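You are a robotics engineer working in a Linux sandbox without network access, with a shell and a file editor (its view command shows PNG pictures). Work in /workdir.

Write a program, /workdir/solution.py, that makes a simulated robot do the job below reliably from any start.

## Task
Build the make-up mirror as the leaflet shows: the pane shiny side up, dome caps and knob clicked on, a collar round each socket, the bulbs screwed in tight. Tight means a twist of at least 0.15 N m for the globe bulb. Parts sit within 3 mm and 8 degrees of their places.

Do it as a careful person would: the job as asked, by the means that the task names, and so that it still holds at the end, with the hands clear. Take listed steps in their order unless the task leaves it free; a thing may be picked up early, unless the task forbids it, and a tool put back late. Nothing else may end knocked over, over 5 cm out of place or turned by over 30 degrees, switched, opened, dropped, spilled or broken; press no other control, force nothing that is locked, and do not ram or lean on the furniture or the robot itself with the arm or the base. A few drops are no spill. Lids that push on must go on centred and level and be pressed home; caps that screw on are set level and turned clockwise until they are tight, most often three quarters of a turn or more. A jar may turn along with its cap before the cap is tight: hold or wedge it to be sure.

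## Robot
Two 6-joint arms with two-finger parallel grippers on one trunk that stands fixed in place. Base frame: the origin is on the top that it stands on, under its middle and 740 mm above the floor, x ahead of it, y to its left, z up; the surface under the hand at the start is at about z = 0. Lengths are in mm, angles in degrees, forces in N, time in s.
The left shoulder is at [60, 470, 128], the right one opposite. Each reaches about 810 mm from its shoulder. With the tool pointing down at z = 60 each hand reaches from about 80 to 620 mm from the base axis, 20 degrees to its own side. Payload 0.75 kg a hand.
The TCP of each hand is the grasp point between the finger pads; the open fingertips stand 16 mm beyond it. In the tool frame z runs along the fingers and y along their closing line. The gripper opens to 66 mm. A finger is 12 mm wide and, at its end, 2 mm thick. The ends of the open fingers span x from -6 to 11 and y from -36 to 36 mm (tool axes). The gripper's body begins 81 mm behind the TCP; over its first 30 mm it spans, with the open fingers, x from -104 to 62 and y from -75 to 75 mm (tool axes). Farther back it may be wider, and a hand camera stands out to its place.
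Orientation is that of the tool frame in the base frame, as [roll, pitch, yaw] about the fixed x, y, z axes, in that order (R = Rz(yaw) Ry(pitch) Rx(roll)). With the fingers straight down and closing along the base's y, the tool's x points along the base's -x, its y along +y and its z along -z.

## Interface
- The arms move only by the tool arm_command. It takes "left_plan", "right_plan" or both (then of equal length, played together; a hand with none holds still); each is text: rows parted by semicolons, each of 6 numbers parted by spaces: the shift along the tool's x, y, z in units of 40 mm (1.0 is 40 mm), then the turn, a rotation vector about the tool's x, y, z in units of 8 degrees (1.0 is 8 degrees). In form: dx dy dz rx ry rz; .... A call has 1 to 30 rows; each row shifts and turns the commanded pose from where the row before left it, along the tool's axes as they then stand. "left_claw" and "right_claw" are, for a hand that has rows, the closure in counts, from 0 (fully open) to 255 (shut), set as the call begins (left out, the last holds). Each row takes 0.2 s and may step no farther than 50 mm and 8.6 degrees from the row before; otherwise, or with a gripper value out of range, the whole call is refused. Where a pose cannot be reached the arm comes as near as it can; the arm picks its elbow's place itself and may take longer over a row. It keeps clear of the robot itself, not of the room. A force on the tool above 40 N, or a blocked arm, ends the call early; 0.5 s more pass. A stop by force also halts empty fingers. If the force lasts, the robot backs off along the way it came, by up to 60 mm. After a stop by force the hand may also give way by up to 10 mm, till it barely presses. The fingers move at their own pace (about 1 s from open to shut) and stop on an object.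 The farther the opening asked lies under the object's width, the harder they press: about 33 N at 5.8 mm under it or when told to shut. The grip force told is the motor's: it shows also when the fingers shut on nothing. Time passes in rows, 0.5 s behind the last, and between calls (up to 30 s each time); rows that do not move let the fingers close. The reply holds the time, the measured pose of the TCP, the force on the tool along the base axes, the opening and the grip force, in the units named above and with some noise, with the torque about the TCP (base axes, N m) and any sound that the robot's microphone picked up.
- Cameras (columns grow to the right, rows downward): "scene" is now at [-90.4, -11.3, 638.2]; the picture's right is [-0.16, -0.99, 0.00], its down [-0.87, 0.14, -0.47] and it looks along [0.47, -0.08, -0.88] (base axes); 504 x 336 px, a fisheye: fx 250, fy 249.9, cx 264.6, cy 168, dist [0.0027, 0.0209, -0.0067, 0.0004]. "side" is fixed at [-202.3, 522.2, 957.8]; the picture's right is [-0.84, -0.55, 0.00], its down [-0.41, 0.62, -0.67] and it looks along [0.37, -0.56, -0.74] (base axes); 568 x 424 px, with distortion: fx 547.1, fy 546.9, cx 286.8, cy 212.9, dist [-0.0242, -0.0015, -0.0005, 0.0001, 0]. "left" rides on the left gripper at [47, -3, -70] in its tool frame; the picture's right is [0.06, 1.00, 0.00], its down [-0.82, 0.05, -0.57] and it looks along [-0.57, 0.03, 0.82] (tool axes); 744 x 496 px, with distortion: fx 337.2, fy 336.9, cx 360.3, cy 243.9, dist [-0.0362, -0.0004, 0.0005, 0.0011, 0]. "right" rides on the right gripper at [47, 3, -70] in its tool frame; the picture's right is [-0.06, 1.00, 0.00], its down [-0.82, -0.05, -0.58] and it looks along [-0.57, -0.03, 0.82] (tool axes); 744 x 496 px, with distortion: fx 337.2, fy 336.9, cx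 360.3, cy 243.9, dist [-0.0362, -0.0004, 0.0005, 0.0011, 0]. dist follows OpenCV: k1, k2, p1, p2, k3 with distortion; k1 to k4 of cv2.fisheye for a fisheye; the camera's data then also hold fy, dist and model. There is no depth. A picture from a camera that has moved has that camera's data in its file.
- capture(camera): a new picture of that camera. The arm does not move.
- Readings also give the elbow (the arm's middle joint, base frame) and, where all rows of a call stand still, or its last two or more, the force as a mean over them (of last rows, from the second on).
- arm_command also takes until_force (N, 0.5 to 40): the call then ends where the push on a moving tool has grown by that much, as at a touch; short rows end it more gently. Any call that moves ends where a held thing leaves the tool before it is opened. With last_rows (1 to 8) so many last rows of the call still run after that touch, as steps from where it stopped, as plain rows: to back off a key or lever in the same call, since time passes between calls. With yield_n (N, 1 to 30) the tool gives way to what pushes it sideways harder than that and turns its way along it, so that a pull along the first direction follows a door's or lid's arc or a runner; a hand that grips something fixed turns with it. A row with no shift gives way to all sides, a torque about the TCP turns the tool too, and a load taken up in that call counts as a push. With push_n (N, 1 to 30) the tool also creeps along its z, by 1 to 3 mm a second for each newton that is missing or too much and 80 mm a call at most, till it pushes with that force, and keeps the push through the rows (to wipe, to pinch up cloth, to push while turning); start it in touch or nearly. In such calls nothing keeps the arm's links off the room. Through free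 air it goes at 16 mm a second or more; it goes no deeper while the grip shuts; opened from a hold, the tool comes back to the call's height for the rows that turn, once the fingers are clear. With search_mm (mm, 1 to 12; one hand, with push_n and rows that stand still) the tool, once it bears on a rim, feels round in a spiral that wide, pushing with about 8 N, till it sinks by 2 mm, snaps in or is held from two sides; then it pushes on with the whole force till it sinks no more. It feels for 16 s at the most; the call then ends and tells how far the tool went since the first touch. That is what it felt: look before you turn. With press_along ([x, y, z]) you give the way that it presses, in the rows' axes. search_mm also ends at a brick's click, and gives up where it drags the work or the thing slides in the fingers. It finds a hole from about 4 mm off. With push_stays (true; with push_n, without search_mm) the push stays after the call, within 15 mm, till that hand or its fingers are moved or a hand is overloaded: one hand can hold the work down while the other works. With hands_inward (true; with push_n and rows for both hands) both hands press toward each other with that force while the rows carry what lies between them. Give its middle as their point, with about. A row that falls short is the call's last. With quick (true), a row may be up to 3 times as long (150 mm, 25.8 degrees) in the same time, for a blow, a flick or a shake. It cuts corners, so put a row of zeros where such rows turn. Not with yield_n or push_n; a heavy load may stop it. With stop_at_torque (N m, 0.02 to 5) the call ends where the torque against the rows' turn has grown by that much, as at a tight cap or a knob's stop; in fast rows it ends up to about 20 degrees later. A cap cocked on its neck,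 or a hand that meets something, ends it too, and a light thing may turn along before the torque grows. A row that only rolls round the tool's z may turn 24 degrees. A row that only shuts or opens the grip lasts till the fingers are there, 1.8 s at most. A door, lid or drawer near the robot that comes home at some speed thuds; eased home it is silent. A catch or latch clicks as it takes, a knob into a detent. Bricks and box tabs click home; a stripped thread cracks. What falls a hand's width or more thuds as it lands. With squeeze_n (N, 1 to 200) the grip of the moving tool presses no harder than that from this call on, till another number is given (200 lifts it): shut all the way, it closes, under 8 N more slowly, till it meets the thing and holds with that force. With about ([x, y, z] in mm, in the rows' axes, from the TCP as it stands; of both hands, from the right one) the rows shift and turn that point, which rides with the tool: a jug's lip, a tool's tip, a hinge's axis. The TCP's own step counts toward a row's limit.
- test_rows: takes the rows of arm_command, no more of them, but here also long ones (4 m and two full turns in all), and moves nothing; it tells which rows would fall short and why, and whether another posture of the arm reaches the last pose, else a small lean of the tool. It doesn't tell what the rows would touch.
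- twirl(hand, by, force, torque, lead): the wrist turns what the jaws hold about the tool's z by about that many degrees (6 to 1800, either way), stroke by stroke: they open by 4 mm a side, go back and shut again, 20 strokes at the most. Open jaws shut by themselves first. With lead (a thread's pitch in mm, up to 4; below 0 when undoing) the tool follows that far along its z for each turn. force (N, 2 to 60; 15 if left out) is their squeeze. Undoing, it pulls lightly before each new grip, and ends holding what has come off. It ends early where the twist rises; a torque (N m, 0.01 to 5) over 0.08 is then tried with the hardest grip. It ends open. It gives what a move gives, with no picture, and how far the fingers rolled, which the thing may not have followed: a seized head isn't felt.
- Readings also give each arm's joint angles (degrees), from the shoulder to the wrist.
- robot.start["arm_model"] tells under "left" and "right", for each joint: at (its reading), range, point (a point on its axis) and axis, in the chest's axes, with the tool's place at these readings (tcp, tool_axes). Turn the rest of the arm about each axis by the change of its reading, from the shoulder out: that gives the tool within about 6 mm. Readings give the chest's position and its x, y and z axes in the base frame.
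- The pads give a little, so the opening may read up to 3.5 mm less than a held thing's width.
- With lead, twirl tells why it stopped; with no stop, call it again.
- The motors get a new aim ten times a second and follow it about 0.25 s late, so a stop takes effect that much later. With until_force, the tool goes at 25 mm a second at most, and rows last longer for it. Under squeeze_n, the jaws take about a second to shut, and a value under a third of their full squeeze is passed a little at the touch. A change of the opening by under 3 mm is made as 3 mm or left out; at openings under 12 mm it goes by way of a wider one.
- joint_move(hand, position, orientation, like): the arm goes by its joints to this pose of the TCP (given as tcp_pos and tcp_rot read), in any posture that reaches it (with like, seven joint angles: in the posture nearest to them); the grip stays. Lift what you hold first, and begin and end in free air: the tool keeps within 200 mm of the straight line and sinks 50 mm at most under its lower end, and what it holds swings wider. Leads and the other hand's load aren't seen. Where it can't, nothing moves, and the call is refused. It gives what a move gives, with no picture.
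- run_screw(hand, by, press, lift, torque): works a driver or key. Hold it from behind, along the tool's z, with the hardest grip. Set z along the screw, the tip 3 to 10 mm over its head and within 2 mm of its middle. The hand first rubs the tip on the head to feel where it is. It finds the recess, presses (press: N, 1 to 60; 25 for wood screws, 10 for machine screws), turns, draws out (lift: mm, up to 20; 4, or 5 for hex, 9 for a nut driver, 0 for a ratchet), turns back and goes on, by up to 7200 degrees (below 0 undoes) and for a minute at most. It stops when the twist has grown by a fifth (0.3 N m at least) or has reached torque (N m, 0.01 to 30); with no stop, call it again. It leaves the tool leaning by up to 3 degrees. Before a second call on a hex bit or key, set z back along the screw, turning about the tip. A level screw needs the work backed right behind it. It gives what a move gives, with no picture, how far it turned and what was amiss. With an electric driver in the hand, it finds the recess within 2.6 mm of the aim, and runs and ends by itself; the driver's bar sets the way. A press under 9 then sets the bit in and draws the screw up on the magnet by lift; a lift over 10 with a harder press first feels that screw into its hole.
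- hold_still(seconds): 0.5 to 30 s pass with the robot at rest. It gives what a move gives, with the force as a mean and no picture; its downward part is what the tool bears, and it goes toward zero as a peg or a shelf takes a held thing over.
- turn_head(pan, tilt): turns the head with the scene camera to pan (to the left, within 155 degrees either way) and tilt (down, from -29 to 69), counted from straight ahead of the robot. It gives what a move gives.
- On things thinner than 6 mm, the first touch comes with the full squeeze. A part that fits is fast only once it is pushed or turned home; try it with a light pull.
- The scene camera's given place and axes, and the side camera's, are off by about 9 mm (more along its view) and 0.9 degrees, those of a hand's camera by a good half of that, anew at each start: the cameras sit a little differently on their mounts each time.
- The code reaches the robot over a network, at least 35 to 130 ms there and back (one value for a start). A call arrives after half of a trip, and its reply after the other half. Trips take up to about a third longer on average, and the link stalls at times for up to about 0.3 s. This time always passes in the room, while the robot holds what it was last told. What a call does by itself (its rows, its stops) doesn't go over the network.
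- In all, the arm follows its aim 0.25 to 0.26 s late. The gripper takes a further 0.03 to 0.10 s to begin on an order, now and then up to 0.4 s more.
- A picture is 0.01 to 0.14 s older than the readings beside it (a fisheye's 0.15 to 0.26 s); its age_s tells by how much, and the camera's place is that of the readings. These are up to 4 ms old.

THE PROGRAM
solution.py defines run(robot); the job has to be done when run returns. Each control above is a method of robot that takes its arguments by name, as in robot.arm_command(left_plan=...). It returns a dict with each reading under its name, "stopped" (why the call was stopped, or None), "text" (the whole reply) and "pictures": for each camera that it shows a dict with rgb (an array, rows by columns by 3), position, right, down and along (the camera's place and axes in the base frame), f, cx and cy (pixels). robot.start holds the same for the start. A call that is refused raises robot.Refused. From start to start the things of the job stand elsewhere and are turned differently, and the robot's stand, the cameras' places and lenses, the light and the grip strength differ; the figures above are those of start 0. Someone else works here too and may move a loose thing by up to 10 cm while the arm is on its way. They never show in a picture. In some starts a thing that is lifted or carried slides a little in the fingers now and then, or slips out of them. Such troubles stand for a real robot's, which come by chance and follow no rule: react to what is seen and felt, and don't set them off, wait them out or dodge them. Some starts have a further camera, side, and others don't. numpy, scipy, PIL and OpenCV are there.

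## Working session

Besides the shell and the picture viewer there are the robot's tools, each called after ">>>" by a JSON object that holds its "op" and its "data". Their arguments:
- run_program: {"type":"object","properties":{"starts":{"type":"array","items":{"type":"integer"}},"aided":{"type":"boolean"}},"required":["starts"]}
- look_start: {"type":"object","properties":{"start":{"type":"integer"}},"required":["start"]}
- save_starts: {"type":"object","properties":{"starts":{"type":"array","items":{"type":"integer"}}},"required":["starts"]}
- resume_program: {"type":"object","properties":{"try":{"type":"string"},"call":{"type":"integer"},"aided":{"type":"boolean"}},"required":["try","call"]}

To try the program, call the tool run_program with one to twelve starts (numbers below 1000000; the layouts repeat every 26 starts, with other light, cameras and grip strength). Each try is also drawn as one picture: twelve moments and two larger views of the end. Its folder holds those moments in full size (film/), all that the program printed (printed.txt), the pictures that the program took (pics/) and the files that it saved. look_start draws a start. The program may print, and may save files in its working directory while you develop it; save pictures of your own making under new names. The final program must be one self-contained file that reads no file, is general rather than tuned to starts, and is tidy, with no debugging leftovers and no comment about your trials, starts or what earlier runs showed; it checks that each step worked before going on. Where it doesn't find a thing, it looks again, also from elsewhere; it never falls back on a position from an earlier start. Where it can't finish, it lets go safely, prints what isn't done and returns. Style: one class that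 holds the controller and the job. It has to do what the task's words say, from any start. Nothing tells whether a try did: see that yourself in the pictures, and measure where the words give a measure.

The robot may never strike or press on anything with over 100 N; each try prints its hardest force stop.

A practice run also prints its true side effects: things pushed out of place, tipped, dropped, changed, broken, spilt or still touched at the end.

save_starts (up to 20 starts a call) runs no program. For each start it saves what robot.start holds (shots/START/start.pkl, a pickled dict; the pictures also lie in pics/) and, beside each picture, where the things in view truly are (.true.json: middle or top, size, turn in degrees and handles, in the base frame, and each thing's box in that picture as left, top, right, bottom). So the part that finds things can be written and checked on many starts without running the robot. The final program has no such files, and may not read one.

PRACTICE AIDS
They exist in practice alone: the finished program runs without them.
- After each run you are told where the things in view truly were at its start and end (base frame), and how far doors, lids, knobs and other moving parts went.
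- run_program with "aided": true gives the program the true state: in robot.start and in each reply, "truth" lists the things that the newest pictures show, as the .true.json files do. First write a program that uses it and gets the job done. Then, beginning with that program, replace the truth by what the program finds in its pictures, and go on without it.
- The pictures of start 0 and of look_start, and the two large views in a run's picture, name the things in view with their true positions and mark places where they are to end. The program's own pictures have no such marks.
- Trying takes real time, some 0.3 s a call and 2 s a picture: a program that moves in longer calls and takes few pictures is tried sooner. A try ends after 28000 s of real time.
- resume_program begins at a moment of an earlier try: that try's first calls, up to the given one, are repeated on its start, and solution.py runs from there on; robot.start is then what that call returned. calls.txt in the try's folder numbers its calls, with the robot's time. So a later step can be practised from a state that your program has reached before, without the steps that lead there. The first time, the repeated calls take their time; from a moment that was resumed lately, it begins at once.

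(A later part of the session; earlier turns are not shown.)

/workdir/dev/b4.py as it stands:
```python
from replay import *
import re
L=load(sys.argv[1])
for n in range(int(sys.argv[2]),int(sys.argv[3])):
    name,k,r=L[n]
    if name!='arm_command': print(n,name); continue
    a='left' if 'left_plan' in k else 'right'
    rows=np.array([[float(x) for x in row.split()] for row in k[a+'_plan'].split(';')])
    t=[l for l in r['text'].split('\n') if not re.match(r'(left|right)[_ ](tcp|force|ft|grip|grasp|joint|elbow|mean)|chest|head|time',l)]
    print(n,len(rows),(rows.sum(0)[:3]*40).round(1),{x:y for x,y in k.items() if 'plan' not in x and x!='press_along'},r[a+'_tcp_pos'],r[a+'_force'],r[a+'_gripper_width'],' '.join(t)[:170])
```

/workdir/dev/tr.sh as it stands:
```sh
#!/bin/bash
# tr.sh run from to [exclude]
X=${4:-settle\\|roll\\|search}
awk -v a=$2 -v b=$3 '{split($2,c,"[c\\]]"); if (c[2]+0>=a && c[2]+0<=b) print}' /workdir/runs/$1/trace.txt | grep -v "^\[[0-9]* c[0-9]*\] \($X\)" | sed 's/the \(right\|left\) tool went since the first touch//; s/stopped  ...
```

>>> {"op": "run_program", "data": {"starts": [121,123,124,125,126,127,128,129,130,131,132,133]}}

```text
start 121: the program ran to its end; ended at 920 s after 523 calls; force stops 0; side effects: none; picture: runs/034_start121/film.png
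truly, at the start (base frame, mm): mirror frame middle [338.0, 16.0, 31.0], turned -90.0 degrees; mirror pane middle [383.0, 312.0, 33.0], turned -91.0 degrees; socket collar middle [429.0, -504.0, 8.0], turned -123.0 degrees; socket collar middle [238.0, -347.0, 8.0], turned -74.0 degrees; socket collar middle [201.0, -444.0, 8.0], turned 105.0 degrees; socket collar middle [156.0, -284.0, 8.0], turned -143.0 degrees; socket collar middle [126.0, -201.0, 8.0], turned 23.0 degrees; socket collar middle [264.0, -268.0, 8.0], turned 159.0 degrees; dome cap middle [131.0, 269.0, 8.0], turned 37.0 degrees; dome cap middle [259.0, 370.0, 8.0], turned 57.0 degrees; dome cap middle [126.0, 7.0, 8.0], turned -104.0 degrees; dome cap middle [159.0, 132.0, 8.0], turned 144.0 degrees; dimmer knob middle [187.0, 460.0, 9.0], turned 24.0 degrees; globe bulb middle [552.0, -346.0, 18.0], turned 163.0 degrees; globe bulb middle [393.0, -320.0, 48.0], turned -90.0 degrees; globe bulb middle [303.0, -497.0, 18.0], turned -50.0 degrees
truly, at the end (base frame, mm): mirror frame middle [338.0, 16.0, 31.0], turned -90.0 degrees; mirror pane middle [357.0, 17.0, 51.0], turned -90.0 degrees; socket collar middle [339.0, -113.0, 40.0], turned -70.0 degrees; socket collar middle [259.0, -113.0, 40.0], turned -44.0 degrees; socket collar middle [338.0, 146.0, 40.0], turned 6.0 degrees; socket collar middle [419.0, -113.0, 40.0], turned -163.0 degrees; socket collar middle [258.0, 147.0, 40.0], turned -106.0 degrees; socket collar middle [419.0, 146.0, 40.0], turned -97.0 degrees; dome cap middle [286.0, -50.0, 61.0], turned 156.0 degrees; dome cap middle [285.0, 82.0, 61.0], turned 27.0 degrees; dome cap middle [428.0, -49.0, 61.0], turned 2.0 degrees; dome cap middle [427.0, 83.0, 61.0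], turned -156.0 degrees; dimmer knob middle [240.0, 16.0, 44.0], turned 159.0 degrees; globe bulb middle [552.0, -346.0, 18.0], turned 163.0 degrees; globe bulb middle [393.0, -320.0, 48.0], turned -90.0 degrees; globe bulb middle [303.0, -497.0, 18.0], turned -50.0 degrees
[c445] the bulb is not seen to stand in its socket
[c450] the bulb is not seen to stand in its socket

start 123: the program ran to its end; ended at 1517 s after 819 calls; force stops 0; side effects: none; picture: runs/034_start123/film.png
truly, at the start (base frame, mm): mirror frame middle [334.0, 31.0, 31.0], turned -90.0 degrees; mirror pane middle [384.0, 397.0, 33.0], turned -85.0 degrees; socket collar middle [309.0, -259.0, 8.0], turned 16.0 degrees; socket collar middle [217.0, -187.0, 8.0], turned 95.0 degrees; socket collar middle [64.0, -333.0, 8.0], turned -175.0 degrees; socket collar middle [295.0, -198.0, 8.0], turned -84.0 degrees; socket collar middle [516.0, 51.0, 8.0], turned -13.0 degrees; socket collar middle [352.0, -470.0, 8.0], turned 57.0 degrees; dome cap middle [161.0, 355.0, 8.0], turned -166.0 degrees; dome cap middle [505.0, 187.0, 8.0], turned -37.0 degrees; dome cap middle [165.0, 163.0, 8.0], turned -81.0 degrees; dome cap middle [121.0, 220.0, 8.0], turned 170.0 degrees; dimmer knob middle [511.0, 265.0, 9.0], turned 106.0 degrees; globe bulb middle [311.0, -321.0, 18.0], turned 142.0 degrees; globe bulb middle [238.0, -449.0, 18.0], turned -10.0 degrees; globe bulb middle [78.0, -196.0, 18.0], turned -51.0 degrees
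truly, at the end (base frame, mm): mirror frame middle [335.0, 32.0, 31.0], turned -90.0 degrees; mirror pane middle [353.0, 32.0, 51.0], turned -90.0 degrees; socket collar middle [255.0, -98.0, 40.0], turned 36.0 degrees; socket collar middle [255.0, 161.0, 40.0], turned 54.0 degrees; socket collar middle [335.0, 161.0, 40.0], turned 26.0 degrees; socket collar middle [335.0, -98.0, 40.0], turned -84.0 degrees; socket collar middle [415.0, 161.0, 40.0], turned -13.0 degrees; socket collar middle [414.0, -99.0, 40.0], turned 107.0 degrees; dome cap middle [423.0, -35.0, 61.0], turned -27.0 degrees; dome cap middle [424.0, 97.0, 61.0], turned -48.0 degrees; dome cap middle [282.0, 98.0, 61.0], turned -72.0 degrees; dome cap middle [281.0, -34.0, 61.0], turned -119.0 degrees; dimmer knob middle [237.0, 32.0, 44.0], turned -13.0 degrees; globe bulb middle [414.0, -99.0, 74.0], turned -126.0 degrees; globe bulb middle [254.0, -98.0, 74.0], turned -104.0 degrees; globe bulb middle [335.0, 162.0, 74.0], turned -105.0 degrees
[c353] the right arm stays 3 mm off its goal
[c819] The mirror is built.

start 124: the program ran to its end; ended at 1401 s after 758 calls; force stops 0; side effects: none; picture: runs/034_start124/film.png
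truly, at the start (base frame, mm): mirror frame middle [345.0, 150.0, 31.0], turned -90.0 degrees; mirror pane middle [436.0, 493.0, 33.0], turned -96.0 degrees; socket collar middle [514.0, 61.0, 8.0], turned 60.0 degrees; socket collar middle [202.0, -156.0, 8.0], turned -92.0 degrees; socket collar middle [169.0, -342.0, 8.0], turned -61.0 degrees; socket collar middle [151.0, -53.0, 8.0], turned 103.0 degrees; socket collar middle [566.0, -146.0, 8.0], turned -165.0 degrees; socket collar middle [425.0, -333.0, 8.0], turned -163.0 degrees; dome cap middle [522.0, 309.0, 8.0], turned 35.0 degrees; dome cap middle [145.0, 139.0, 8.0], turned -78.0 degrees; dome cap middle [239.0, 391.0, 8.0], turned 141.0 degrees; dome cap middle [326.0, 644.0, 8.0], turned -155.0 degrees; dimmer knob middle [84.0, 331.0, 9.0], turned -153.0 degrees; globe bulb middle [85.0, -199.0, 18.0], turned 112.0 degrees; globe bulb middle [305.0, -316.0, 18.0], turned 110.0 degrees; globe bulb middle [319.0, -189.0, 18.0], turned 152.0 degrees
truly, at the end (base frame, mm): mirror frame middle [343.0, 151.0, 31.0], turned -90.0 degrees; mirror pane middle [361.0, 152.0, 51.0], turned -90.0 degrees; socket collar middle [424.0, 280.0, 40.0], turned 161.0 degrees; socket collar middle [343.0, 21.0, 40.0], turned -103.0 degrees; socket collar middle [265.0, 282.0, 40.0], turned -110.0 degrees; socket collar middle [344.0, 280.0, 40.0], turned 111.0 degrees; socket collar middle [422.0, 20.0, 40.0], turned -145.0 degrees; socket collar middle [263.0, 22.0, 40.0], turned -113.0 degrees; dome cap middle [433.0, 216.0, 61.0], turned 39.0 degrees; dome cap middle [432.0, 84.0, 61.0], turned -9.0 degrees; dome cap middle [291.0, 217.0, 61.0], turned 121.0 degrees; dome cap middle [290.0, 85.0, 61.0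], turned 114.0 degrees; dimmer knob middle [245.0, 151.0, 44.0], turned 36.0 degrees; globe bulb middle [344.0, 281.0, 74.0], turned -57.0 degrees; globe bulb middle [424.0, 280.0, 74.0], turned -42.0 degrees; globe bulb middle [423.0, 20.0, 74.0], turned 75.0 degrees
[c102] the dome cap is no longer where it was
[c758] The mirror is built.

start 125: the program ran to its end; ended at 1548 s after 849 calls; force stops 0; side effects: none; picture: runs/034_start125/film.png
truly, at the start (base frame, mm): mirror frame middle [348.0, 102.0, 31.0], turned -89.0 degrees; mirror pane middle [317.0, 460.0, 33.0], turned -80.0 degrees; socket collar middle [128.0, -13.0, 8.0], turned 148.0 degrees; socket collar middle [237.0, -182.0, 8.0], turned 7.0 degrees; socket collar middle [104.0, -171.0, 8.0], turned -152.0 degrees; socket collar middle [311.0, -145.0, 8.0], turned 152.0 degrees; socket collar middle [571.0, -88.0, 8.0], turned 49.0 degrees; socket collar middle [185.0, -366.0, 8.0], turned 119.0 degrees; dome cap middle [115.0, 336.0, 8.0], turned -63.0 degrees; dome cap middle [278.0, 312.0, 8.0], turned -74.0 degrees; dome cap middle [98.0, 200.0, 8.0], turned 153.0 degrees; dome cap middle [160.0, 92.0, 8.0], turned 108.0 degrees; dimmer knob middle [389.0, 322.0, 9.0], turned 88.0 degrees; globe bulb middle [326.0, -211.0, 18.0], turned -23.0 degrees; globe bulb middle [278.0, -327.0, 18.0], turned -112.0 degrees; globe bulb middle [601.0, -222.0, 18.0], turned 160.0 degrees
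truly, at the end (base frame, mm): mirror frame middle [347.0, 103.0, 31.0], turned -89.0 degrees; mirror pane middle [366.0, 103.0, 51.0], turned -89.0 degrees; socket collar middle [267.0, 231.0, 40.0], turned 88.0 degrees; socket collar middle [349.0, -28.0, 40.0], turned 47.0 degrees; socket collar middle [346.0, 232.0, 40.0], turned -94.0 degrees; socket collar middle [269.0, -28.0, 40.0], turned 163.0 degrees; socket collar middle [428.0, -27.0, 40.0], turned 60.0 degrees; socket collar middle [426.0, 233.0, 40.0], turned 150.0 degrees; dome cap middle [437.0, 37.0, 61.0], turned 130.0 degrees; dome cap middle [294.0, 168.0, 61.0], turned -95.0 degrees; dome cap middle [436.0, 169.0, 61.0], turned -87.0 degrees; dome cap middle [295.0, 36.0, 61.0], turned 137.0 degrees; dimmer knob middle [249.0, 102.0, 44.0], turned -12.0 degrees; globe bulb middle [349.0, -27.0, 74.0], turned -122.0 degrees; globe bulb middle [429.0, -27.0, 74.0], turned -122.0 degrees; globe bulb middle [346.0, 233.0, 74.0], turned -51.0 degrees
[c849] The mirror is built.

start 126: the program ran to its end; ended at 1452 s after 750 calls; force stops 0; side effects: none; picture: runs/034_start126/film.png
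truly, at the start (base frame, mm): mirror frame middle [345.0, 150.0, 31.0], turned -90.0 degrees; mirror pane middle [398.0, 498.0, 33.0], turned -98.0 degrees; socket collar middle [516.0, 146.0, 8.0], turned 102.0 degrees; socket collar middle [139.0, 62.0, 8.0], turned 45.0 degrees; socket collar middle [148.0, -227.0, 8.0], turned 127.0 degrees; socket collar middle [131.0, -39.0, 8.0], turned -47.0 degrees; socket collar middle [432.0, -372.0, 8.0], turned -42.0 degrees; socket collar middle [179.0, -324.0, 8.0], turned 174.0 degrees; dome cap middle [134.0, 201.0, 8.0], turned -83.0 degrees; dome cap middle [449.0, 362.0, 8.0], turned 15.0 degrees; dome cap middle [232.0, 430.0, 8.0], turned 137.0 degrees; dome cap middle [356.0, 375.0, 8.0], turned 77.0 degrees; dimmer knob middle [176.0, 242.0, 9.0], turned 66.0 degrees; globe bulb middle [324.0, -101.0, 18.0], turned -99.0 degrees; globe bulb middle [587.0, -135.0, 18.0], turned -18.0 degrees; globe bulb middle [260.0, -365.0, 18.0], turned -164.0 degrees
truly, at the end (base frame, mm): mirror frame middle [345.0, 151.0, 31.0], turned -90.0 degrees; mirror pane middle [363.0, 152.0, 51.0], turned -90.0 degrees; socket collar middle [344.0, 21.0, 40.0], turned 61.0 degrees; socket collar middle [265.0, 281.0, 40.0], turned 5.0 degrees; socket collar middle [426.0, 281.0, 40.0], turned -173.0 degrees; socket collar middle [345.0, 281.0, 40.0], turned -28.0 degrees; socket collar middle [265.0, 21.0, 40.0], turned -33.0 degrees; socket collar middle [425.0, 21.0, 40.0], turned 44.0 degrees; dome cap middle [434.0, 85.0, 61.0], turned -2.0 degrees; dome cap middle [434.0, 217.0, 61.0], turned -5.0 degrees; dome cap middle [292.0, 85.0, 61.0], turned 147.0 degrees; dome cap middle [292.0, 217.0, 61.0], turned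 47.0 degrees; dimmer knob middle [247.0, 151.0, 44.0], turned 65.0 degrees; globe bulb middle [345.0, 281.0, 74.0], turned -56.0 degrees; globe bulb middle [265.0, 281.0, 74.0], turned -18.0 degrees; globe bulb middle [425.0, 21.0, 74.0], turned -112.0 degrees
[c297] the collar is no longer where it was
[c750] The mirror is built.

start 127: the program ran to its end; ended at 1489 s after 801 calls; force stops 0; side effects: none; picture: runs/034_start127/film.png
truly, at the start (base frame, mm): mirror frame middle [344.0, 55.0, 31.0], turned -94.0 degrees; mirror pane middle [466.0, 378.0, 33.0], turned -96.0 degrees; socket collar middle [134.0, -43.0, 8.0], turned -59.0 degrees; socket collar middle [249.0, -293.0, 8.0], turned -133.0 degrees; socket collar middle [47.0, -180.0, 8.0], turned 23.0 degrees; socket collar middle [294.0, -224.0, 8.0], turned 167.0 degrees; socket collar middle [454.0, -414.0, 8.0], turned -122.0 degrees; socket collar middle [195.0, -393.0, 8.0], turned -29.0 degrees; dome cap middle [286.0, 347.0, 8.0], turned 163.0 degrees; dome cap middle [327.0, 367.0, 8.0], turned 94.0 degrees; dome cap middle [203.0, 276.0, 8.0], turned 55.0 degrees; dome cap middle [322.0, 455.0, 8.0], turned -86.0 degrees; dimmer knob middle [408.0, 469.0, 9.0], turned -97.0 degrees; globe bulb middle [328.0, -354.0, 18.0], turned -15.0 degrees; globe bulb middle [173.0, -235.0, 18.0], turned 16.0 degrees; globe bulb middle [353.0, -448.0, 18.0], turned -44.0 degrees
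truly, at the end (base frame, mm): mirror frame middle [345.0, 55.0, 31.0], turned -94.0 degrees; mirror pane middle [363.0, 55.0, 51.0], turned -94.0 degrees; socket collar middle [434.0, 179.0, 40.0], turned -41.0 degrees; socket collar middle [336.0, -74.0, 40.0], turned -113.0 degrees; socket collar middle [354.0, 185.0, 40.0], turned -3.0 degrees; socket collar middle [257.0, -69.0, 40.0], turned 166.0 degrees; socket collar middle [416.0, -79.0, 40.0], turned -42.0 degrees; socket collar middle [274.0, 191.0, 40.0], turned 165.0 degrees; dome cap middle [287.0, -7.0, 61.0], turned 122.0 degrees; dome cap middle [438.0, 115.0, 61.0], turned 74.0 degrees; dome cap middle [296.0, 125.0, 61.0], turned 55.0 degrees; dome cap middle [429.0, -17.0, 61.0], turned 64.0 degrees; dimmer knob middle [247.0, 62.0, 44.0], turned -167.0 degrees; globe bulb middle [256.0, -69.0, 74.0], turned 160.0 degrees; globe bulb middle [274.0, 190.0, 74.0], turned 71.0 degrees; globe bulb middle [336.0, -74.0, 74.0], turned -132.0 degrees
[c719] the bulb cannot be laid down here
[c801] The mirror is built.

start 128: the program ran to its end; ended at 1379 s after 749 calls; force stops 0; side effects: none; picture: runs/034_start128/film.png
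truly, at the start (base frame, mm): mirror frame middle [320.0, 160.0, 31.0], turned -96.0 degrees; mirror pane middle [462.0, 487.0, 33.0], turned -82.0 degrees; socket collar middle [95.0, 2.0, 8.0], turned -16.0 degrees; socket collar middle [70.0, -195.0, 8.0], turned 31.0 degrees; socket collar middle [85.0, -119.0, 8.0], turned 152.0 degrees; socket collar middle [576.0, -160.0, 8.0], turned -145.0 degrees; socket collar middle [202.0, -135.0, 8.0], turned -172.0 degrees; socket collar middle [244.0, -221.0, 8.0], turned -129.0 degrees; dome cap middle [194.0, 486.0, 8.0], turned -11.0 degrees; dome cap middle [95.0, 333.0, 8.0], turned -171.0 degrees; dome cap middle [99.0, 249.0, 8.0], turned -176.0 degrees; dome cap middle [311.0, 473.0, 8.0], turned -45.0 degrees; dimmer knob middle [267.0, 439.0, 9.0], turned 15.0 degrees; globe bulb middle [338.0, -215.0, 26.0], turned 179.0 degrees; globe bulb middle [378.0, -332.0, 18.0], turned -88.0 degrees; globe bulb middle [156.0, -278.0, 18.0], turned 102.0 degrees
truly, at the end (base frame, mm): mirror frame middle [319.0, 160.0, 31.0], turned -96.0 degrees; mirror pane middle [337.0, 159.0, 51.0], turned -96.0 degrees; socket collar middle [254.0, 297.0, 40.0], turned -76.0 degrees; socket collar middle [414.0, 280.0, 40.0], turned 99.0 degrees; socket collar middle [334.0, 289.0, 40.0], turned 142.0 degrees; socket collar middle [385.0, 22.0, 40.0], turned -115.0 degrees; socket collar middle [306.0, 31.0, 40.0], turned -152.0 degrees; socket collar middle [226.0, 40.0, 40.0], turned 158.0 degrees; dome cap middle [401.0, 84.0, 61.0], turned 128.0 degrees; dome cap middle [415.0, 216.0, 61.0], turned -149.0 degrees; dome cap middle [259.0, 100.0, 61.0], turned 141.0 degrees; dome cap middle [274.0, 231.0, 61.0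], turned -98.0 degrees; dimmer knob middle [222.0, 171.0, 44.0], turned -35.0 degrees; globe bulb middle [334.0, 289.0, 74.0], turned -84.0 degrees; globe bulb middle [254.0, 298.0, 74.0], turned -168.0 degrees; globe bulb middle [413.0, 280.0, 74.0], turned -45.0 degrees
[c88] the dome cap is no longer where it was
[c749] The mirror is built.

start 129: the program ran to its end; ended at 1374 s after 730 calls; force stops 0; side effects: none; picture: runs/034_start129/film.png
truly, at the start (base frame, mm): mirror frame middle [376.0, 56.0, 31.0], turned -88.0 degrees; mirror pane middle [365.0, 346.0, 33.0], turned -93.0 degrees; socket collar middle [241.0, -314.0, 8.0], turned 90.0 degrees; socket collar middle [296.0, -170.0, 8.0], turned 125.0 degrees; socket collar middle [232.0, -185.0, 8.0], turned -13.0 degrees; socket collar middle [130.0, -193.0, 8.0], turned 16.0 degrees; socket collar middle [319.0, -414.0, 8.0], turned 118.0 degrees; socket collar middle [249.0, -437.0, 8.0], turned 36.0 degrees; dome cap middle [230.0, 286.0, 8.0], turned -68.0 degrees; dome cap middle [205.0, -16.0, 8.0], turned 162.0 degrees; dome cap middle [35.0, 91.0, 8.0], turned -94.0 degrees; dome cap middle [61.0, 201.0, 8.0], turned 143.0 degrees; dimmer knob middle [113.0, 67.0, 9.0], turned 96.0 degrees; globe bulb middle [315.0, -314.0, 18.0], turned -113.0 degrees; globe bulb middle [437.0, -460.0, 18.0], turned -37.0 degrees; globe bulb middle [39.0, -217.0, 18.0], turned 125.0 degrees
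truly, at the end (base frame, mm): mirror frame middle [376.0, 56.0, 31.0], turned -88.0 degrees; mirror pane middle [393.0, 58.0, 51.0], turned -88.0 degrees; socket collar middle [380.0, -73.0, 40.0], turned 106.0 degrees; socket collar middle [301.0, -76.0, 40.0], turned 134.0 degrees; socket collar middle [461.0, -71.0, 40.0], turned -24.0 degrees; socket collar middle [292.0, 184.0, 40.0], turned -135.0 degrees; socket collar middle [372.0, 186.0, 40.0], turned 171.0 degrees; socket collar middle [451.0, 189.0, 40.0], turned 56.0 degrees; dome cap middle [321.0, 120.0, 61.0], turned -78.0 degrees; dome cap middle [325.0, -11.0, 61.0], turned -168.0 degrees; dome cap middle [467.0, -7.0, 61.0], turned 13.0 degrees; dome cap middle [463.0, 125.0, 61.0], turned -77.0 degrees; dimmer knob middle [278.0, 53.0, 44.0], turned 85.0 degrees; globe bulb middle [300.0, -76.0, 74.0], turned -116.0 degrees; globe bulb middle [292.0, 184.0, 74.0], turned -98.0 degrees; globe bulb middle [372.0, 186.0, 74.0], turned -67.0 degrees
[c730] The mirror is built.

start 130: the program ran to its end; ended at 1483 s after 798 calls; force stops 0; side effects: none; picture: runs/034_start130/film.png
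truly, at the start (base frame, mm): mirror frame middle [326.0, -133.0, 31.0], turned -89.0 degrees; mirror pane middle [456.0, 193.0, 33.0], turned -88.0 degrees; socket collar middle [188.0, -418.0, 8.0], turned 68.0 degrees; socket collar middle [655.0, -400.0, 8.0], turned 86.0 degrees; socket collar middle [270.0, -423.0, 8.0], turned -12.0 degrees; socket collar middle [61.0, -234.0, 8.0], turned -155.0 degrees; socket collar middle [438.0, -651.0, 8.0], turned -72.0 degrees; socket collar middle [177.0, -613.0, 8.0], turned 61.0 degrees; dome cap middle [111.0, -127.0, 8.0], turned 49.0 degrees; dome cap middle [174.0, 94.0, 8.0], turned 177.0 degrees; dome cap middle [69.0, 141.0, 8.0], turned 53.0 degrees; dome cap middle [262.0, 118.0, 8.0], turned 88.0 degrees; dimmer knob middle [323.0, 188.0, 9.0], turned 58.0 degrees; globe bulb middle [650.0, -491.0, 18.0], turned 145.0 degrees; globe bulb middle [256.0, -519.0, 18.0], turned -90.0 degrees; globe bulb middle [288.0, -674.0, 18.0], turned 5.0 degrees
truly, at the end (base frame, mm): mirror frame middle [326.0, -133.0, 31.0], turned -89.0 degrees; mirror pane middle [343.0, -132.0, 51.0], turned -89.0 degrees; socket collar middle [323.0, -3.0, 40.0], turned -21.0 degrees; socket collar middle [404.0, -2.0, 40.0], turned 116.0 degrees; socket collar middle [327.0, -263.0, 40.0], turned 7.0 degrees; socket collar middle [243.0, -5.0, 40.0], turned 115.0 degrees; socket collar middle [407.0, -262.0, 40.0], turned -42.0 degrees; socket collar middle [247.0, -264.0, 40.0], turned 167.0 degrees; dome cap middle [274.0, -200.0, 61.0], turned 60.0 degrees; dome cap middle [414.0, -66.0, 61.0], turned 166.0 degrees; dome cap middle [416.0, -198.0, 61.0], turned 55.0 degrees; dome cap middle [272.0, -68.0, 61.0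], turned 64.0 degrees; dimmer knob middle [228.0, -135.0, 44.0], turned 38.0 degrees; globe bulb middle [248.0, -265.0, 74.0], turned 99.0 degrees; globe bulb middle [324.0, -4.0, 74.0], turned -121.0 degrees; globe bulb middle [328.0, -263.0, 74.0], turned 110.0 degrees
[c730] the bulb is no longer where it was
[c798] The mirror is built.

start 131: the program ran to its end; ended at 1470 s after 804 calls; force stops 0; side effects: none; picture: runs/034_start131/film.png
truly, at the start (base frame, mm): mirror frame middle [345.0, 100.0, 31.0], turned -90.0 degrees; mirror pane middle [434.0, 449.0, 33.0], turned -85.0 degrees; socket collar middle [266.0, -381.0, 8.0], turned -10.0 degrees; socket collar middle [341.0, -366.0, 8.0], turned -5.0 degrees; socket collar middle [254.0, -274.0, 8.0], turned -91.0 degrees; socket collar middle [78.0, -106.0, 8.0], turned -66.0 degrees; socket collar middle [164.0, -56.0, 8.0], turned -103.0 degrees; socket collar middle [160.0, -141.0, 8.0], turned -11.0 degrees; dome cap middle [306.0, 508.0, 8.0], turned 159.0 degrees; dome cap middle [51.0, 203.0, 8.0], turned 99.0 degrees; dome cap middle [308.0, 337.0, 8.0], turned 113.0 degrees; dome cap middle [225.0, 331.0, 8.0], turned 40.0 degrees; dimmer knob middle [269.0, 434.0, 9.0], turned 116.0 degrees; globe bulb middle [625.0, -198.0, 18.0], turned -80.0 degrees; globe bulb middle [329.0, -264.0, 18.0], turned -101.0 degrees; globe bulb middle [230.0, -158.0, 18.0], turned 120.0 degrees
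truly, at the end (base frame, mm): mirror frame middle [345.0, 100.0, 31.0], turned -90.0 degrees; mirror pane middle [363.0, 101.0, 51.0], turned -90.0 degrees; socket collar middle [265.0, 231.0, 40.0], turned -48.0 degrees; socket collar middle [265.0, -30.0, 40.0], turned 45.0 degrees; socket collar middle [345.0, -29.0, 40.0], turned -80.0 degrees; socket collar middle [345.0, 230.0, 40.0], turned -56.0 degrees; socket collar middle [425.0, 231.0, 40.0], turned -82.0 degrees; socket collar middle [425.0, -29.0, 40.0], turned -99.0 degrees; dome cap middle [292.0, 34.0, 61.0], turned 89.0 degrees; dome cap middle [434.0, 34.0, 61.0], turned -138.0 degrees; dome cap middle [292.0, 166.0, 61.0], turned 91.0 degrees; dome cap middle [434.0, 166.0, 61.0], turned 40.0 degrees; dimmer knob middle [247.0, 100.0, 44.0], turned 6.0 degrees; globe bulb middle [425.0, 230.0, 74.0], turned 150.0 degrees; globe bulb middle [345.0, 230.0, 74.0], turned -47.0 degrees; globe bulb middle [265.0, -30.0, 74.0], turned -111.0 degrees
[c804] The mirror is built.

start 132: the program ran to its end; ended at 1364 s after 772 calls; force stops 0; side effects: none; picture: runs/034_start132/film.png
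truly, at the start (base frame, mm): mirror frame middle [281.0, 34.0, 31.0], turned -174.0 degrees; mirror pane middle [423.0, 287.0, 33.0], turned -87.0 degrees; socket collar middle [102.0, -180.0, 8.0], turned -154.0 degrees; socket collar middle [209.0, -230.0, 8.0], turned 84.0 degrees; socket collar middle [96.0, -259.0, 8.0], turned 86.0 degrees; socket collar middle [258.0, -396.0, 8.0], turned -23.0 degrees; socket collar middle [289.0, -306.0, 8.0], turned -85.0 degrees; socket collar middle [216.0, -293.0, 8.0], turned -98.0 degrees; dome cap middle [173.0, 340.0, 8.0], turned -46.0 degrees; dome cap middle [188.0, 245.0, 8.0], turned 174.0 degrees; dome cap middle [334.0, 450.0, 8.0], turned -127.0 degrees; dome cap middle [197.0, 397.0, 8.0], turned 19.0 degrees; dimmer knob middle [278.0, 219.0, 9.0], turned 131.0 degrees; globe bulb middle [567.0, -215.0, 18.0], turned 70.0 degrees; globe bulb middle [393.0, -270.0, 48.0], turned -90.0 degrees; globe bulb middle [446.0, -462.0, 18.0], turned -33.0 degrees
truly, at the end (base frame, mm): mirror frame middle [281.0, 34.0, 31.0], turned -174.0 degrees; mirror pane middle [283.0, 17.0, 51.0], turned -174.0 degrees; socket collar middle [144.0, 101.0, 40.0], turned -172.0 degrees; socket collar middle [160.0, -59.0, 40.0], turned 24.0 degrees; socket collar middle [152.0, 22.0, 40.0], turned 47.0 degrees; socket collar middle [402.0, 128.0, 40.0], turned -163.0 degrees; socket collar middle [419.0, -32.0, 40.0], turned 165.0 degrees; socket collar middle [411.0, 48.0, 40.0], turned 40.0 degrees; dome cap middle [224.0, -61.0, 61.0], turned 86.0 degrees; dome cap middle [210.0, 81.0, 61.0], turned 175.0 degrees; dome cap middle [341.0, 94.0, 61.0], turned -176.0 degrees; dome cap middle [356.0, -48.0, 61.0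], turned 141.0 degrees; dimmer knob middle [271.0, 132.0, 44.0], turned 122.0 degrees; globe bulb middle [410.0, 47.0, 74.0], turned -114.0 degrees; globe bulb middle [160.0, -58.0, 74.0], turned -70.0 degrees; globe bulb middle [418.0, -32.0, 74.0], turned -117.0 degrees
[c272] the right arm was stopped: stopped in row 5 (right hand): the held thing left the tool; th
[c772] The mirror is built.

start 133: the program ran to its end; ended at 1347 s after 734 calls; force stops 0; side effects: none; picture: runs/034_start133/film.png
truly, at the start (base frame, mm): mirror frame middle [317.0, 82.0, 31.0], turned -90.0 degrees; mirror pane middle [388.0, 436.0, 33.0], turned -90.0 degrees; socket collar middle [240.0, -228.0, 8.0], turned 172.0 degrees; socket collar middle [494.0, -393.0, 8.0], turned -168.0 degrees; socket collar middle [179.0, -198.0, 8.0], turned 38.0 degrees; socket collar middle [19.0, -219.0, 8.0], turned -42.0 degrees; socket collar middle [261.0, -158.0, 8.0], turned 74.0 degrees; socket collar middle [193.0, -328.0, 8.0], turned -140.0 degrees; dome cap middle [228.0, 397.0, 8.0], turned 82.0 degrees; dome cap middle [59.0, 245.0, 8.0], turned -20.0 degrees; dome cap middle [172.0, 337.0, 8.0], turned 158.0 degrees; dome cap middle [474.0, 522.0, 8.0], turned -175.0 degrees; dimmer knob middle [286.0, 306.0, 9.0], turned 57.0 degrees; globe bulb middle [99.0, -8.0, 18.0], turned -114.0 degrees; globe bulb middle [370.0, -376.0, 18.0], turned 119.0 degrees; globe bulb middle [94.0, -291.0, 18.0], turned 45.0 degrees
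truly, at the end (base frame, mm): mirror frame middle [317.0, 83.0, 31.0], turned -90.0 degrees; mirror pane middle [335.0, 84.0, 51.0], turned -90.0 degrees; socket collar middle [398.0, 212.0, 40.0], turned -130.0 degrees; socket collar middle [316.0, -47.0, 40.0], turned -118.0 degrees; socket collar middle [396.0, -48.0, 40.0], turned 29.0 degrees; socket collar middle [238.0, 213.0, 40.0], turned -131.0 degrees; socket collar middle [236.0, -47.0, 40.0], turned 64.0 degrees; socket collar middle [318.0, 212.0, 40.0], turned -101.0 degrees; dome cap middle [264.0, 149.0, 61.0], turned 62.0 degrees; dome cap middle [405.0, 17.0, 61.0], turned 91.0 degrees; dome cap middle [263.0, 17.0, 61.0], turned 108.0 degrees; dome cap middle [406.0, 149.0, 61.0], turned 135.0 degrees; dimmer knob middle [219.0, 84.0, 44.0], turned -40.0 degrees; globe bulb middle [237.0, 213.0, 74.0], turned -74.0 degrees; globe bulb middle [236.0, -47.0, 74.0], turned -101.0 degrees; globe bulb middle [397.0, 213.0, 74.0], turned 14.0 degrees
[c734] The mirror is built.
```

```bash
cd /workdir/dev; W=230 ./tr.sh 034_start121 405 475 "settle"; cat pics.py
```

```text
[c406] track n 44 share 0.88 z 124.0 lean 35.0
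[c406] measure_grip [-0.61 0.1 12.6 ] [-0.06 -0.05 -1. ]
[c406] measure_frame [335.14 23.2 -0.22] -89.89
[c406] insert DONE seat 3
[c408] track n 40 share 0.83 z 125.7 lean 2.8
[c408] measure_grip [-0.65 0. 12.72] [-0.02 -0.05 -1. ]
[c408] measure_frame [334.85 22.72 0.62] -89.94
[c415] press 3 [ 0.56 0.53 107.19] F [2.22 5.09 7.89] w 43.3 
[c421] press 3 [ 0.21 -0.07 107.11] F [0.09 1.31 7.92] w 43.3 
[c430] press 3 [ 1.62 3.4 106.61] F [1.54 3.36 7.8 ] w 43.3 
[c438] press 3 [-0.57 6.71 99.91] F [0.38 2.05 6.85] w 43.3 
[c440] insert DONE seat 5
[c440] screwing_stance right seat 5 cost 3.2 -160..160
[c442] measure_frame [334.96 23.09 -0.03] -89.93
[c445] !! the bulb is not seen to stand in its socket
[c445] search bulb(307,-369,23|67) bulb(564,-346,22|67) bulb(389,-314,66|1) bulb(621,-472,21|69) bulb(287,-478,24|79)
[c445] screwing_stance right seat 5 cost 3.4 -160..160
[c447] measure_frame [335.05 23.16 -0.01] -89.92
[c450] !! the bulb is not seen to stand in its socket
[c450] search bulb(307,-369,23|67) bulb(564,-346,22|67) bulb(389,-314,66|1) bulb(621,-472,21|69) bulb(287,-478,24|79)
[c450] screwing_stance right seat 5 cost 3.5 -160..160
[c452] measure_frame [335.32 22.88 -0. ] -89.96
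[c455] !! the bulb is not seen to stand in its socket
[c455] search bulb(307,-369,23|67) bulb(564,-346,22|67) bulb(389,-314,66|1) bulb(621,-472,21|69) bulb(287,-478,24|79)
[c455] screwing_stance right seat 5 cost 3.6 -160..160
[c457] measure_frame [335.11 23.11 -0. ] -89.92
[c460] !! the bulb is not seen to stand in its socket
[c460] search bulb(307,-369,23|67) bulb(564,-346,22|67) bulb(389,-314,66|1) bulb(621,-472,21|69) bulb(287,-478,24|79)
[c460] screwing_stance right seat 5 cost 3.7 -160..160
[c462] measure_frame [334.94 23.11 0.01] -89.95
[c465] !! the bulb is not seen to stand in its socket
[c465] search bulb(307,-369,23|67) bulb(564,-346,22|67) bulb(389,-314,66|1) bulb(621,-472,21|69) bulb(287,-478,24|79)
[c465] screwing_stance right seat 5 cost 3.4 -160..160
[c467] measure_frame [335.31 23.14 -0.03] -90.01
[c470] !! the bulb is not seen to stand in its socket
[c470] search bulb(307,-369,23|67) bulb(564,-346,22|67) bulb(389,-314,66|1) bulb(621,-472,21|69) bulb(287,-478,24|79)
[c470] screwing_stance right seat 5 cost 3.5 -160..160
[c472] measure_frame [335.04 23.36 0.01] -89.99
[c475] !! the bulb is not seen to stand in its socket
[c475] search bulb(307,-369,23|67) bulb(564,-346,22|67) bulb(389,-314,66|1) bulb(621,-472,21|69) bulb(287,-478,24|79)
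[c475] screwing_stance right seat 5 cost 3.6 -160..160
"""pics.py run:call[:x0,y0,x1,y1] ... -> tmp/a.png (nearest capture at or before call)"""
from h import *
ims=[];C={}
for a in sys.argv[1:]:
    p=a.split(':'); L=C.setdefault(p[0],load(p[0]) if p[0] not in C else None); n=int(p[1])
    while L[n][0]!='capture': n-=1
    im=cv2.imread(L[n][2]['file'])
    if len(p)>2:
        x0,y0,x1,y1=map(int,p[2].split(',')); im=im[y0:y1,x0:x1]; z=min(744/im.shape[1],496/im.shape[0]); im=cv2.resize(im,None,fx=z,fy=z,interpolation=cv2.INTER_CUBIC)
    im=cv2.copyMakeBorder(im[:496,:744],0,max(496-im.shape[0],0),0,max(744-im.shape[1],0),0); cv2.putText(im,'%s c%d'%(p[0],n),(5,20),0,.6,(0,255,255),2); ims.append(im)
if len(ims)%2 and len(ims)>1: ims.append(ims[0]*0)
cv2.imwrite('/workdir/tmp/a.png',np.vstack([np.hstack(ims[i:i+2]) for i in range(0,len(ims),2)]))
```

View /workdir/runs/034_start121/film.png

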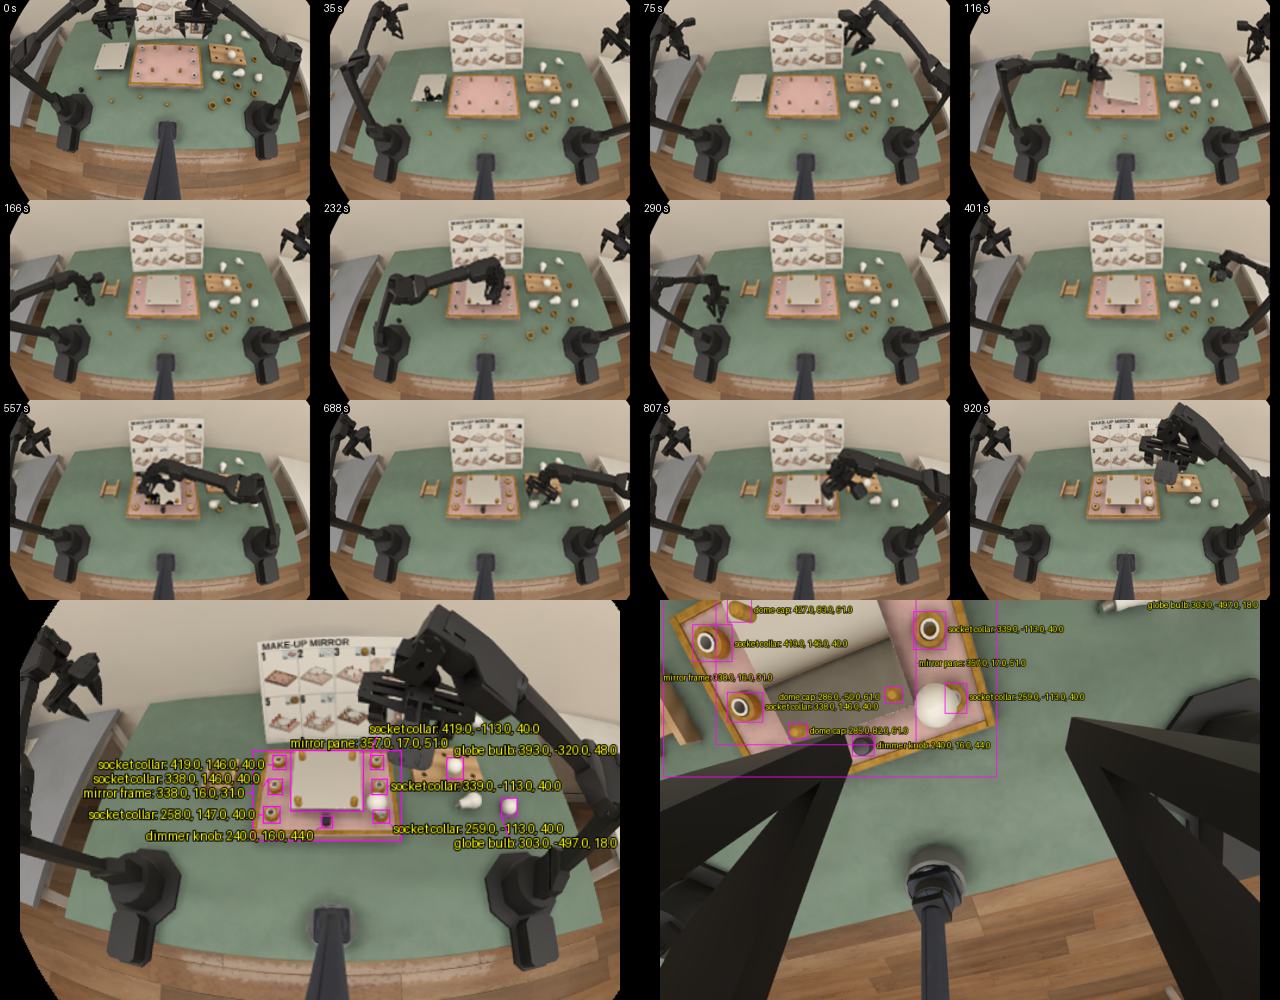

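```bash
cd /workdir/dev; W=200 ./tr.sh 034_start121 385 406 "zzz"; python b4.py 034_start121 400 441 | cut -c1-140; python pics.py 034_start121:406 034_start121:408 034_start121:442 034_start121:445
```

```text
[c389] settle [ 0.57 -0.07 -0.15]
[c391] press 3 [-0.93 -0.74 34.99] F [ 2.98 -1.73 4.69] w 34.6 
[c392] press 4 [-0.54 -0.94 30.8 ] F [ 5.55 -2.79 8.29] w 34.6 
[c395] measure_frame [335.79 23.41 -0.26] -89.90
[c395] inspect collar 0 done True
[c395] insert DONE seat 0
[c395] checkpoint step5
[c395] plan bulb right at [ 280. -228. 24.] lean 97 tilt 0 cost 8.0 relay [ 430. -520. 22.5]
[c398] pick False w 65.1
[c398] plan bulb right at [ 280. -227. 23.] lean 71 tilt 32 cost 2.2 
[c401] settle [-1.33 0.01 1.32]
[c402] settle [ 0.56 -0.73 0.85]
[c404] pick True w 43.3
[c406] track n 44 share 0.88 z 124.0 lean 35.0
[c406] measure_grip [-0.61 0.1 12.6 ] [-0.06 -0.05 -1. ]
[c406] measure_frame [335.14 23.2 -0.22] -89.89
[c406] insert DONE seat 3
400 capture
401 6 [ 4.3  3.3 21.7] {} [263.1, -218.5, 39.7] [-0.2, 1.2, -0.7] 65.1 
402 6 [ 1.4 -1.3 21.6] {} [271.6, -227.9, 22.5] [-1.6, -5.2, -0.8] 65.1 
403 1 [0. 0. 0.] {'squeeze_n': 200, 'right_claw': 255} [271.6, -227.9, 22.5] [0.9, 2.5, -0.1] 43.3 
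404 6 [ 26.2  -2.3 -53.2] {} [272.1, -226.4, 77.1] [1.9, 2.9, -6.4] 43.3 
405 19 [ -96.7 -163.1   -4.5] {} [415.3, -114.8, 137.0] [-8.6, -8.4, -1.2] 43.3 
406 capture
407 11 [ 86.4 128.3 -48.7] {} [253.2, -111.4, 137.8] [-6.3, -11.7, -3.7] 43.3 
408 capture
409 4 [0.  2.5 8.8] {} [251.2, -109.3, 129.6] [-4.6, -11.8, -3.7] 43.3 
410 6 [ 1.4 -1.6  5.2] {} [251.7, -108.0, 123.3] [-1.2, -0.2, -2.1] 43.3 
411 5 [ 1.  -0.5  1. ] {} [251.1, -109.6, 120.9] [-1.1, -1.8, -3.2] 43.3 
412 5 [-0.3 -0.3 -0.7] {} [251.2, -109.8, 121.2] [-0.5, 0.7, -1.7] 43.3 
413 5 [-0.3 -0.2 -0.5] {} [251.5, -109.4, 121.6] [4.1, 7.9, 0.0] 43.3 
414 5 [ 1.9 -0.7  9.6] {} [251.9, -109.9, 119.4] [1.4, 3.3, 5.1] 43.3 
415 8 [0. 0. 0.] {'push_n': 3} [252.2, -109.1, 119.2] [2.3, 5.3, 6.5] 43.3 
416 4 [ -3.    1.1 -22.1] {} [250.9, -111.4, 126.7] [0.6, 0.6, -8.4] 43.3 
417 6 [-0.1 -0.1 10.9] {} [252.1, -108.9, 123.1] [1.9, 3.5, 0.9] 43.3 
418 5 [0.6 0.  0.9] {} [252.9, -108.1, 122.8] [5.6, 8.6, 1.3] 43.3 
419 5 [1.3 0.2 0.6] {} [251.6, -109.7, 121.0] [2.8, 7.2, 0.6] 43.3 
420 5 [ 1.7 -0.1  9. ] {} [251.7, -109.9, 119.2] [0.7, 1.3, 6.2] 43.3 
421 8 [0. 0. 0.] {'push_n': 3} [251.9, -109.6, 119.1] [0.7, 1.1, 7.3] 43.3 
422 4 [ -5.5   0.5 -22.1] {} [252.8, -108.1, 129.0] [0.5, -2.4, -7.9] 43.3 
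423 6 [ 1.9  0.1 13.2] {} [253.9, -107.8, 122.0] [3.7, 6.3, 1.2] 43.3 
424 5 [0.5 0.7 0.1] {} [252.8, -108.5, 120.6] [2.5, 2.0, -1.8] 43.3 
425 5 [-0.4  0.3 -0.9] {} [251.6, -108.9, 121.4] [1.4, 2.3, -1.6] 43.3 
426 5 [-1.  -0.3 -0.3] {} [251.9, -107.2, 121.8] [0.7, 0.6, -1.1] 43.3 
427 5 [ 0.1 -0.7 -0. ] {} [253.5, -108.2, 121.6] [0.2, 1.8, -1.5] 43.3 
428 5 [ 0.1  0.6 -0.2] {} [252.5, -107.4, 122.0] [0.4, 1.4, -2.4] 43.3 
429 5 [ 2.2 -0.9 10. ] {} [253.0, -107.5, 119.1] [0.6, 0.8, 4.9] 43.3 
430 8 [0. 0. 0.] {'push_n': 3} [253.3, -106.2, 118.6] [2.0, 4.4, 8.0] 43.3 
431 4 [ -3.6   0.7 -22.8] {} [252.8, -106.3, 127.6] [0.2, -0.4, -7.6] 43.3 
432 6 [ 1.6 -0.9 11.9] {} [252.9, -106.4, 121.9] [-1.1, -0.2, -0.7] 43.3 
433 5 [-0.3 -0.3  0. ] {} [254.4, -107.6, 122.1] [-0.9, -4.1, -3.6] 43.3 
434 5 [-0.5  1.1  0.2] {} [252.9, -105.5, 122.0] [0.1, 0.6, -1.2] 43.3 
435 5 [ 0.3 -0.6  0.1] {} [253.9, -106.9, 122.1] [-0.1, 0.4, -1.0] 43.3 
436 5 [-0.2  0.5  0.2] {} [253.5, -106.0, 122.2] [0.9, 1.7, -1.2] 43.3 
437 5 [ 2.2 -0.1 10.2] {} [252.7, -105.7, 117.9] [-0.6, -1.0, 4.6] 43.3 
438 8 [0. 0. 0.] {'push_n': 3} [251.3, -102.9, 111.9] [1.3, 3.7, 9.2] 43.3 
439 1 [0. 0. 0.] {'right_claw': 35} [252.0, -104.5, 109.4] [0.7, 2.3, 5.4] 57.3 
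440 5 [ -4.8   1.6 -57.5] {} [250.5, -104.2, 153.0] [0.3, 1.1, -7.6] 57.3 
```

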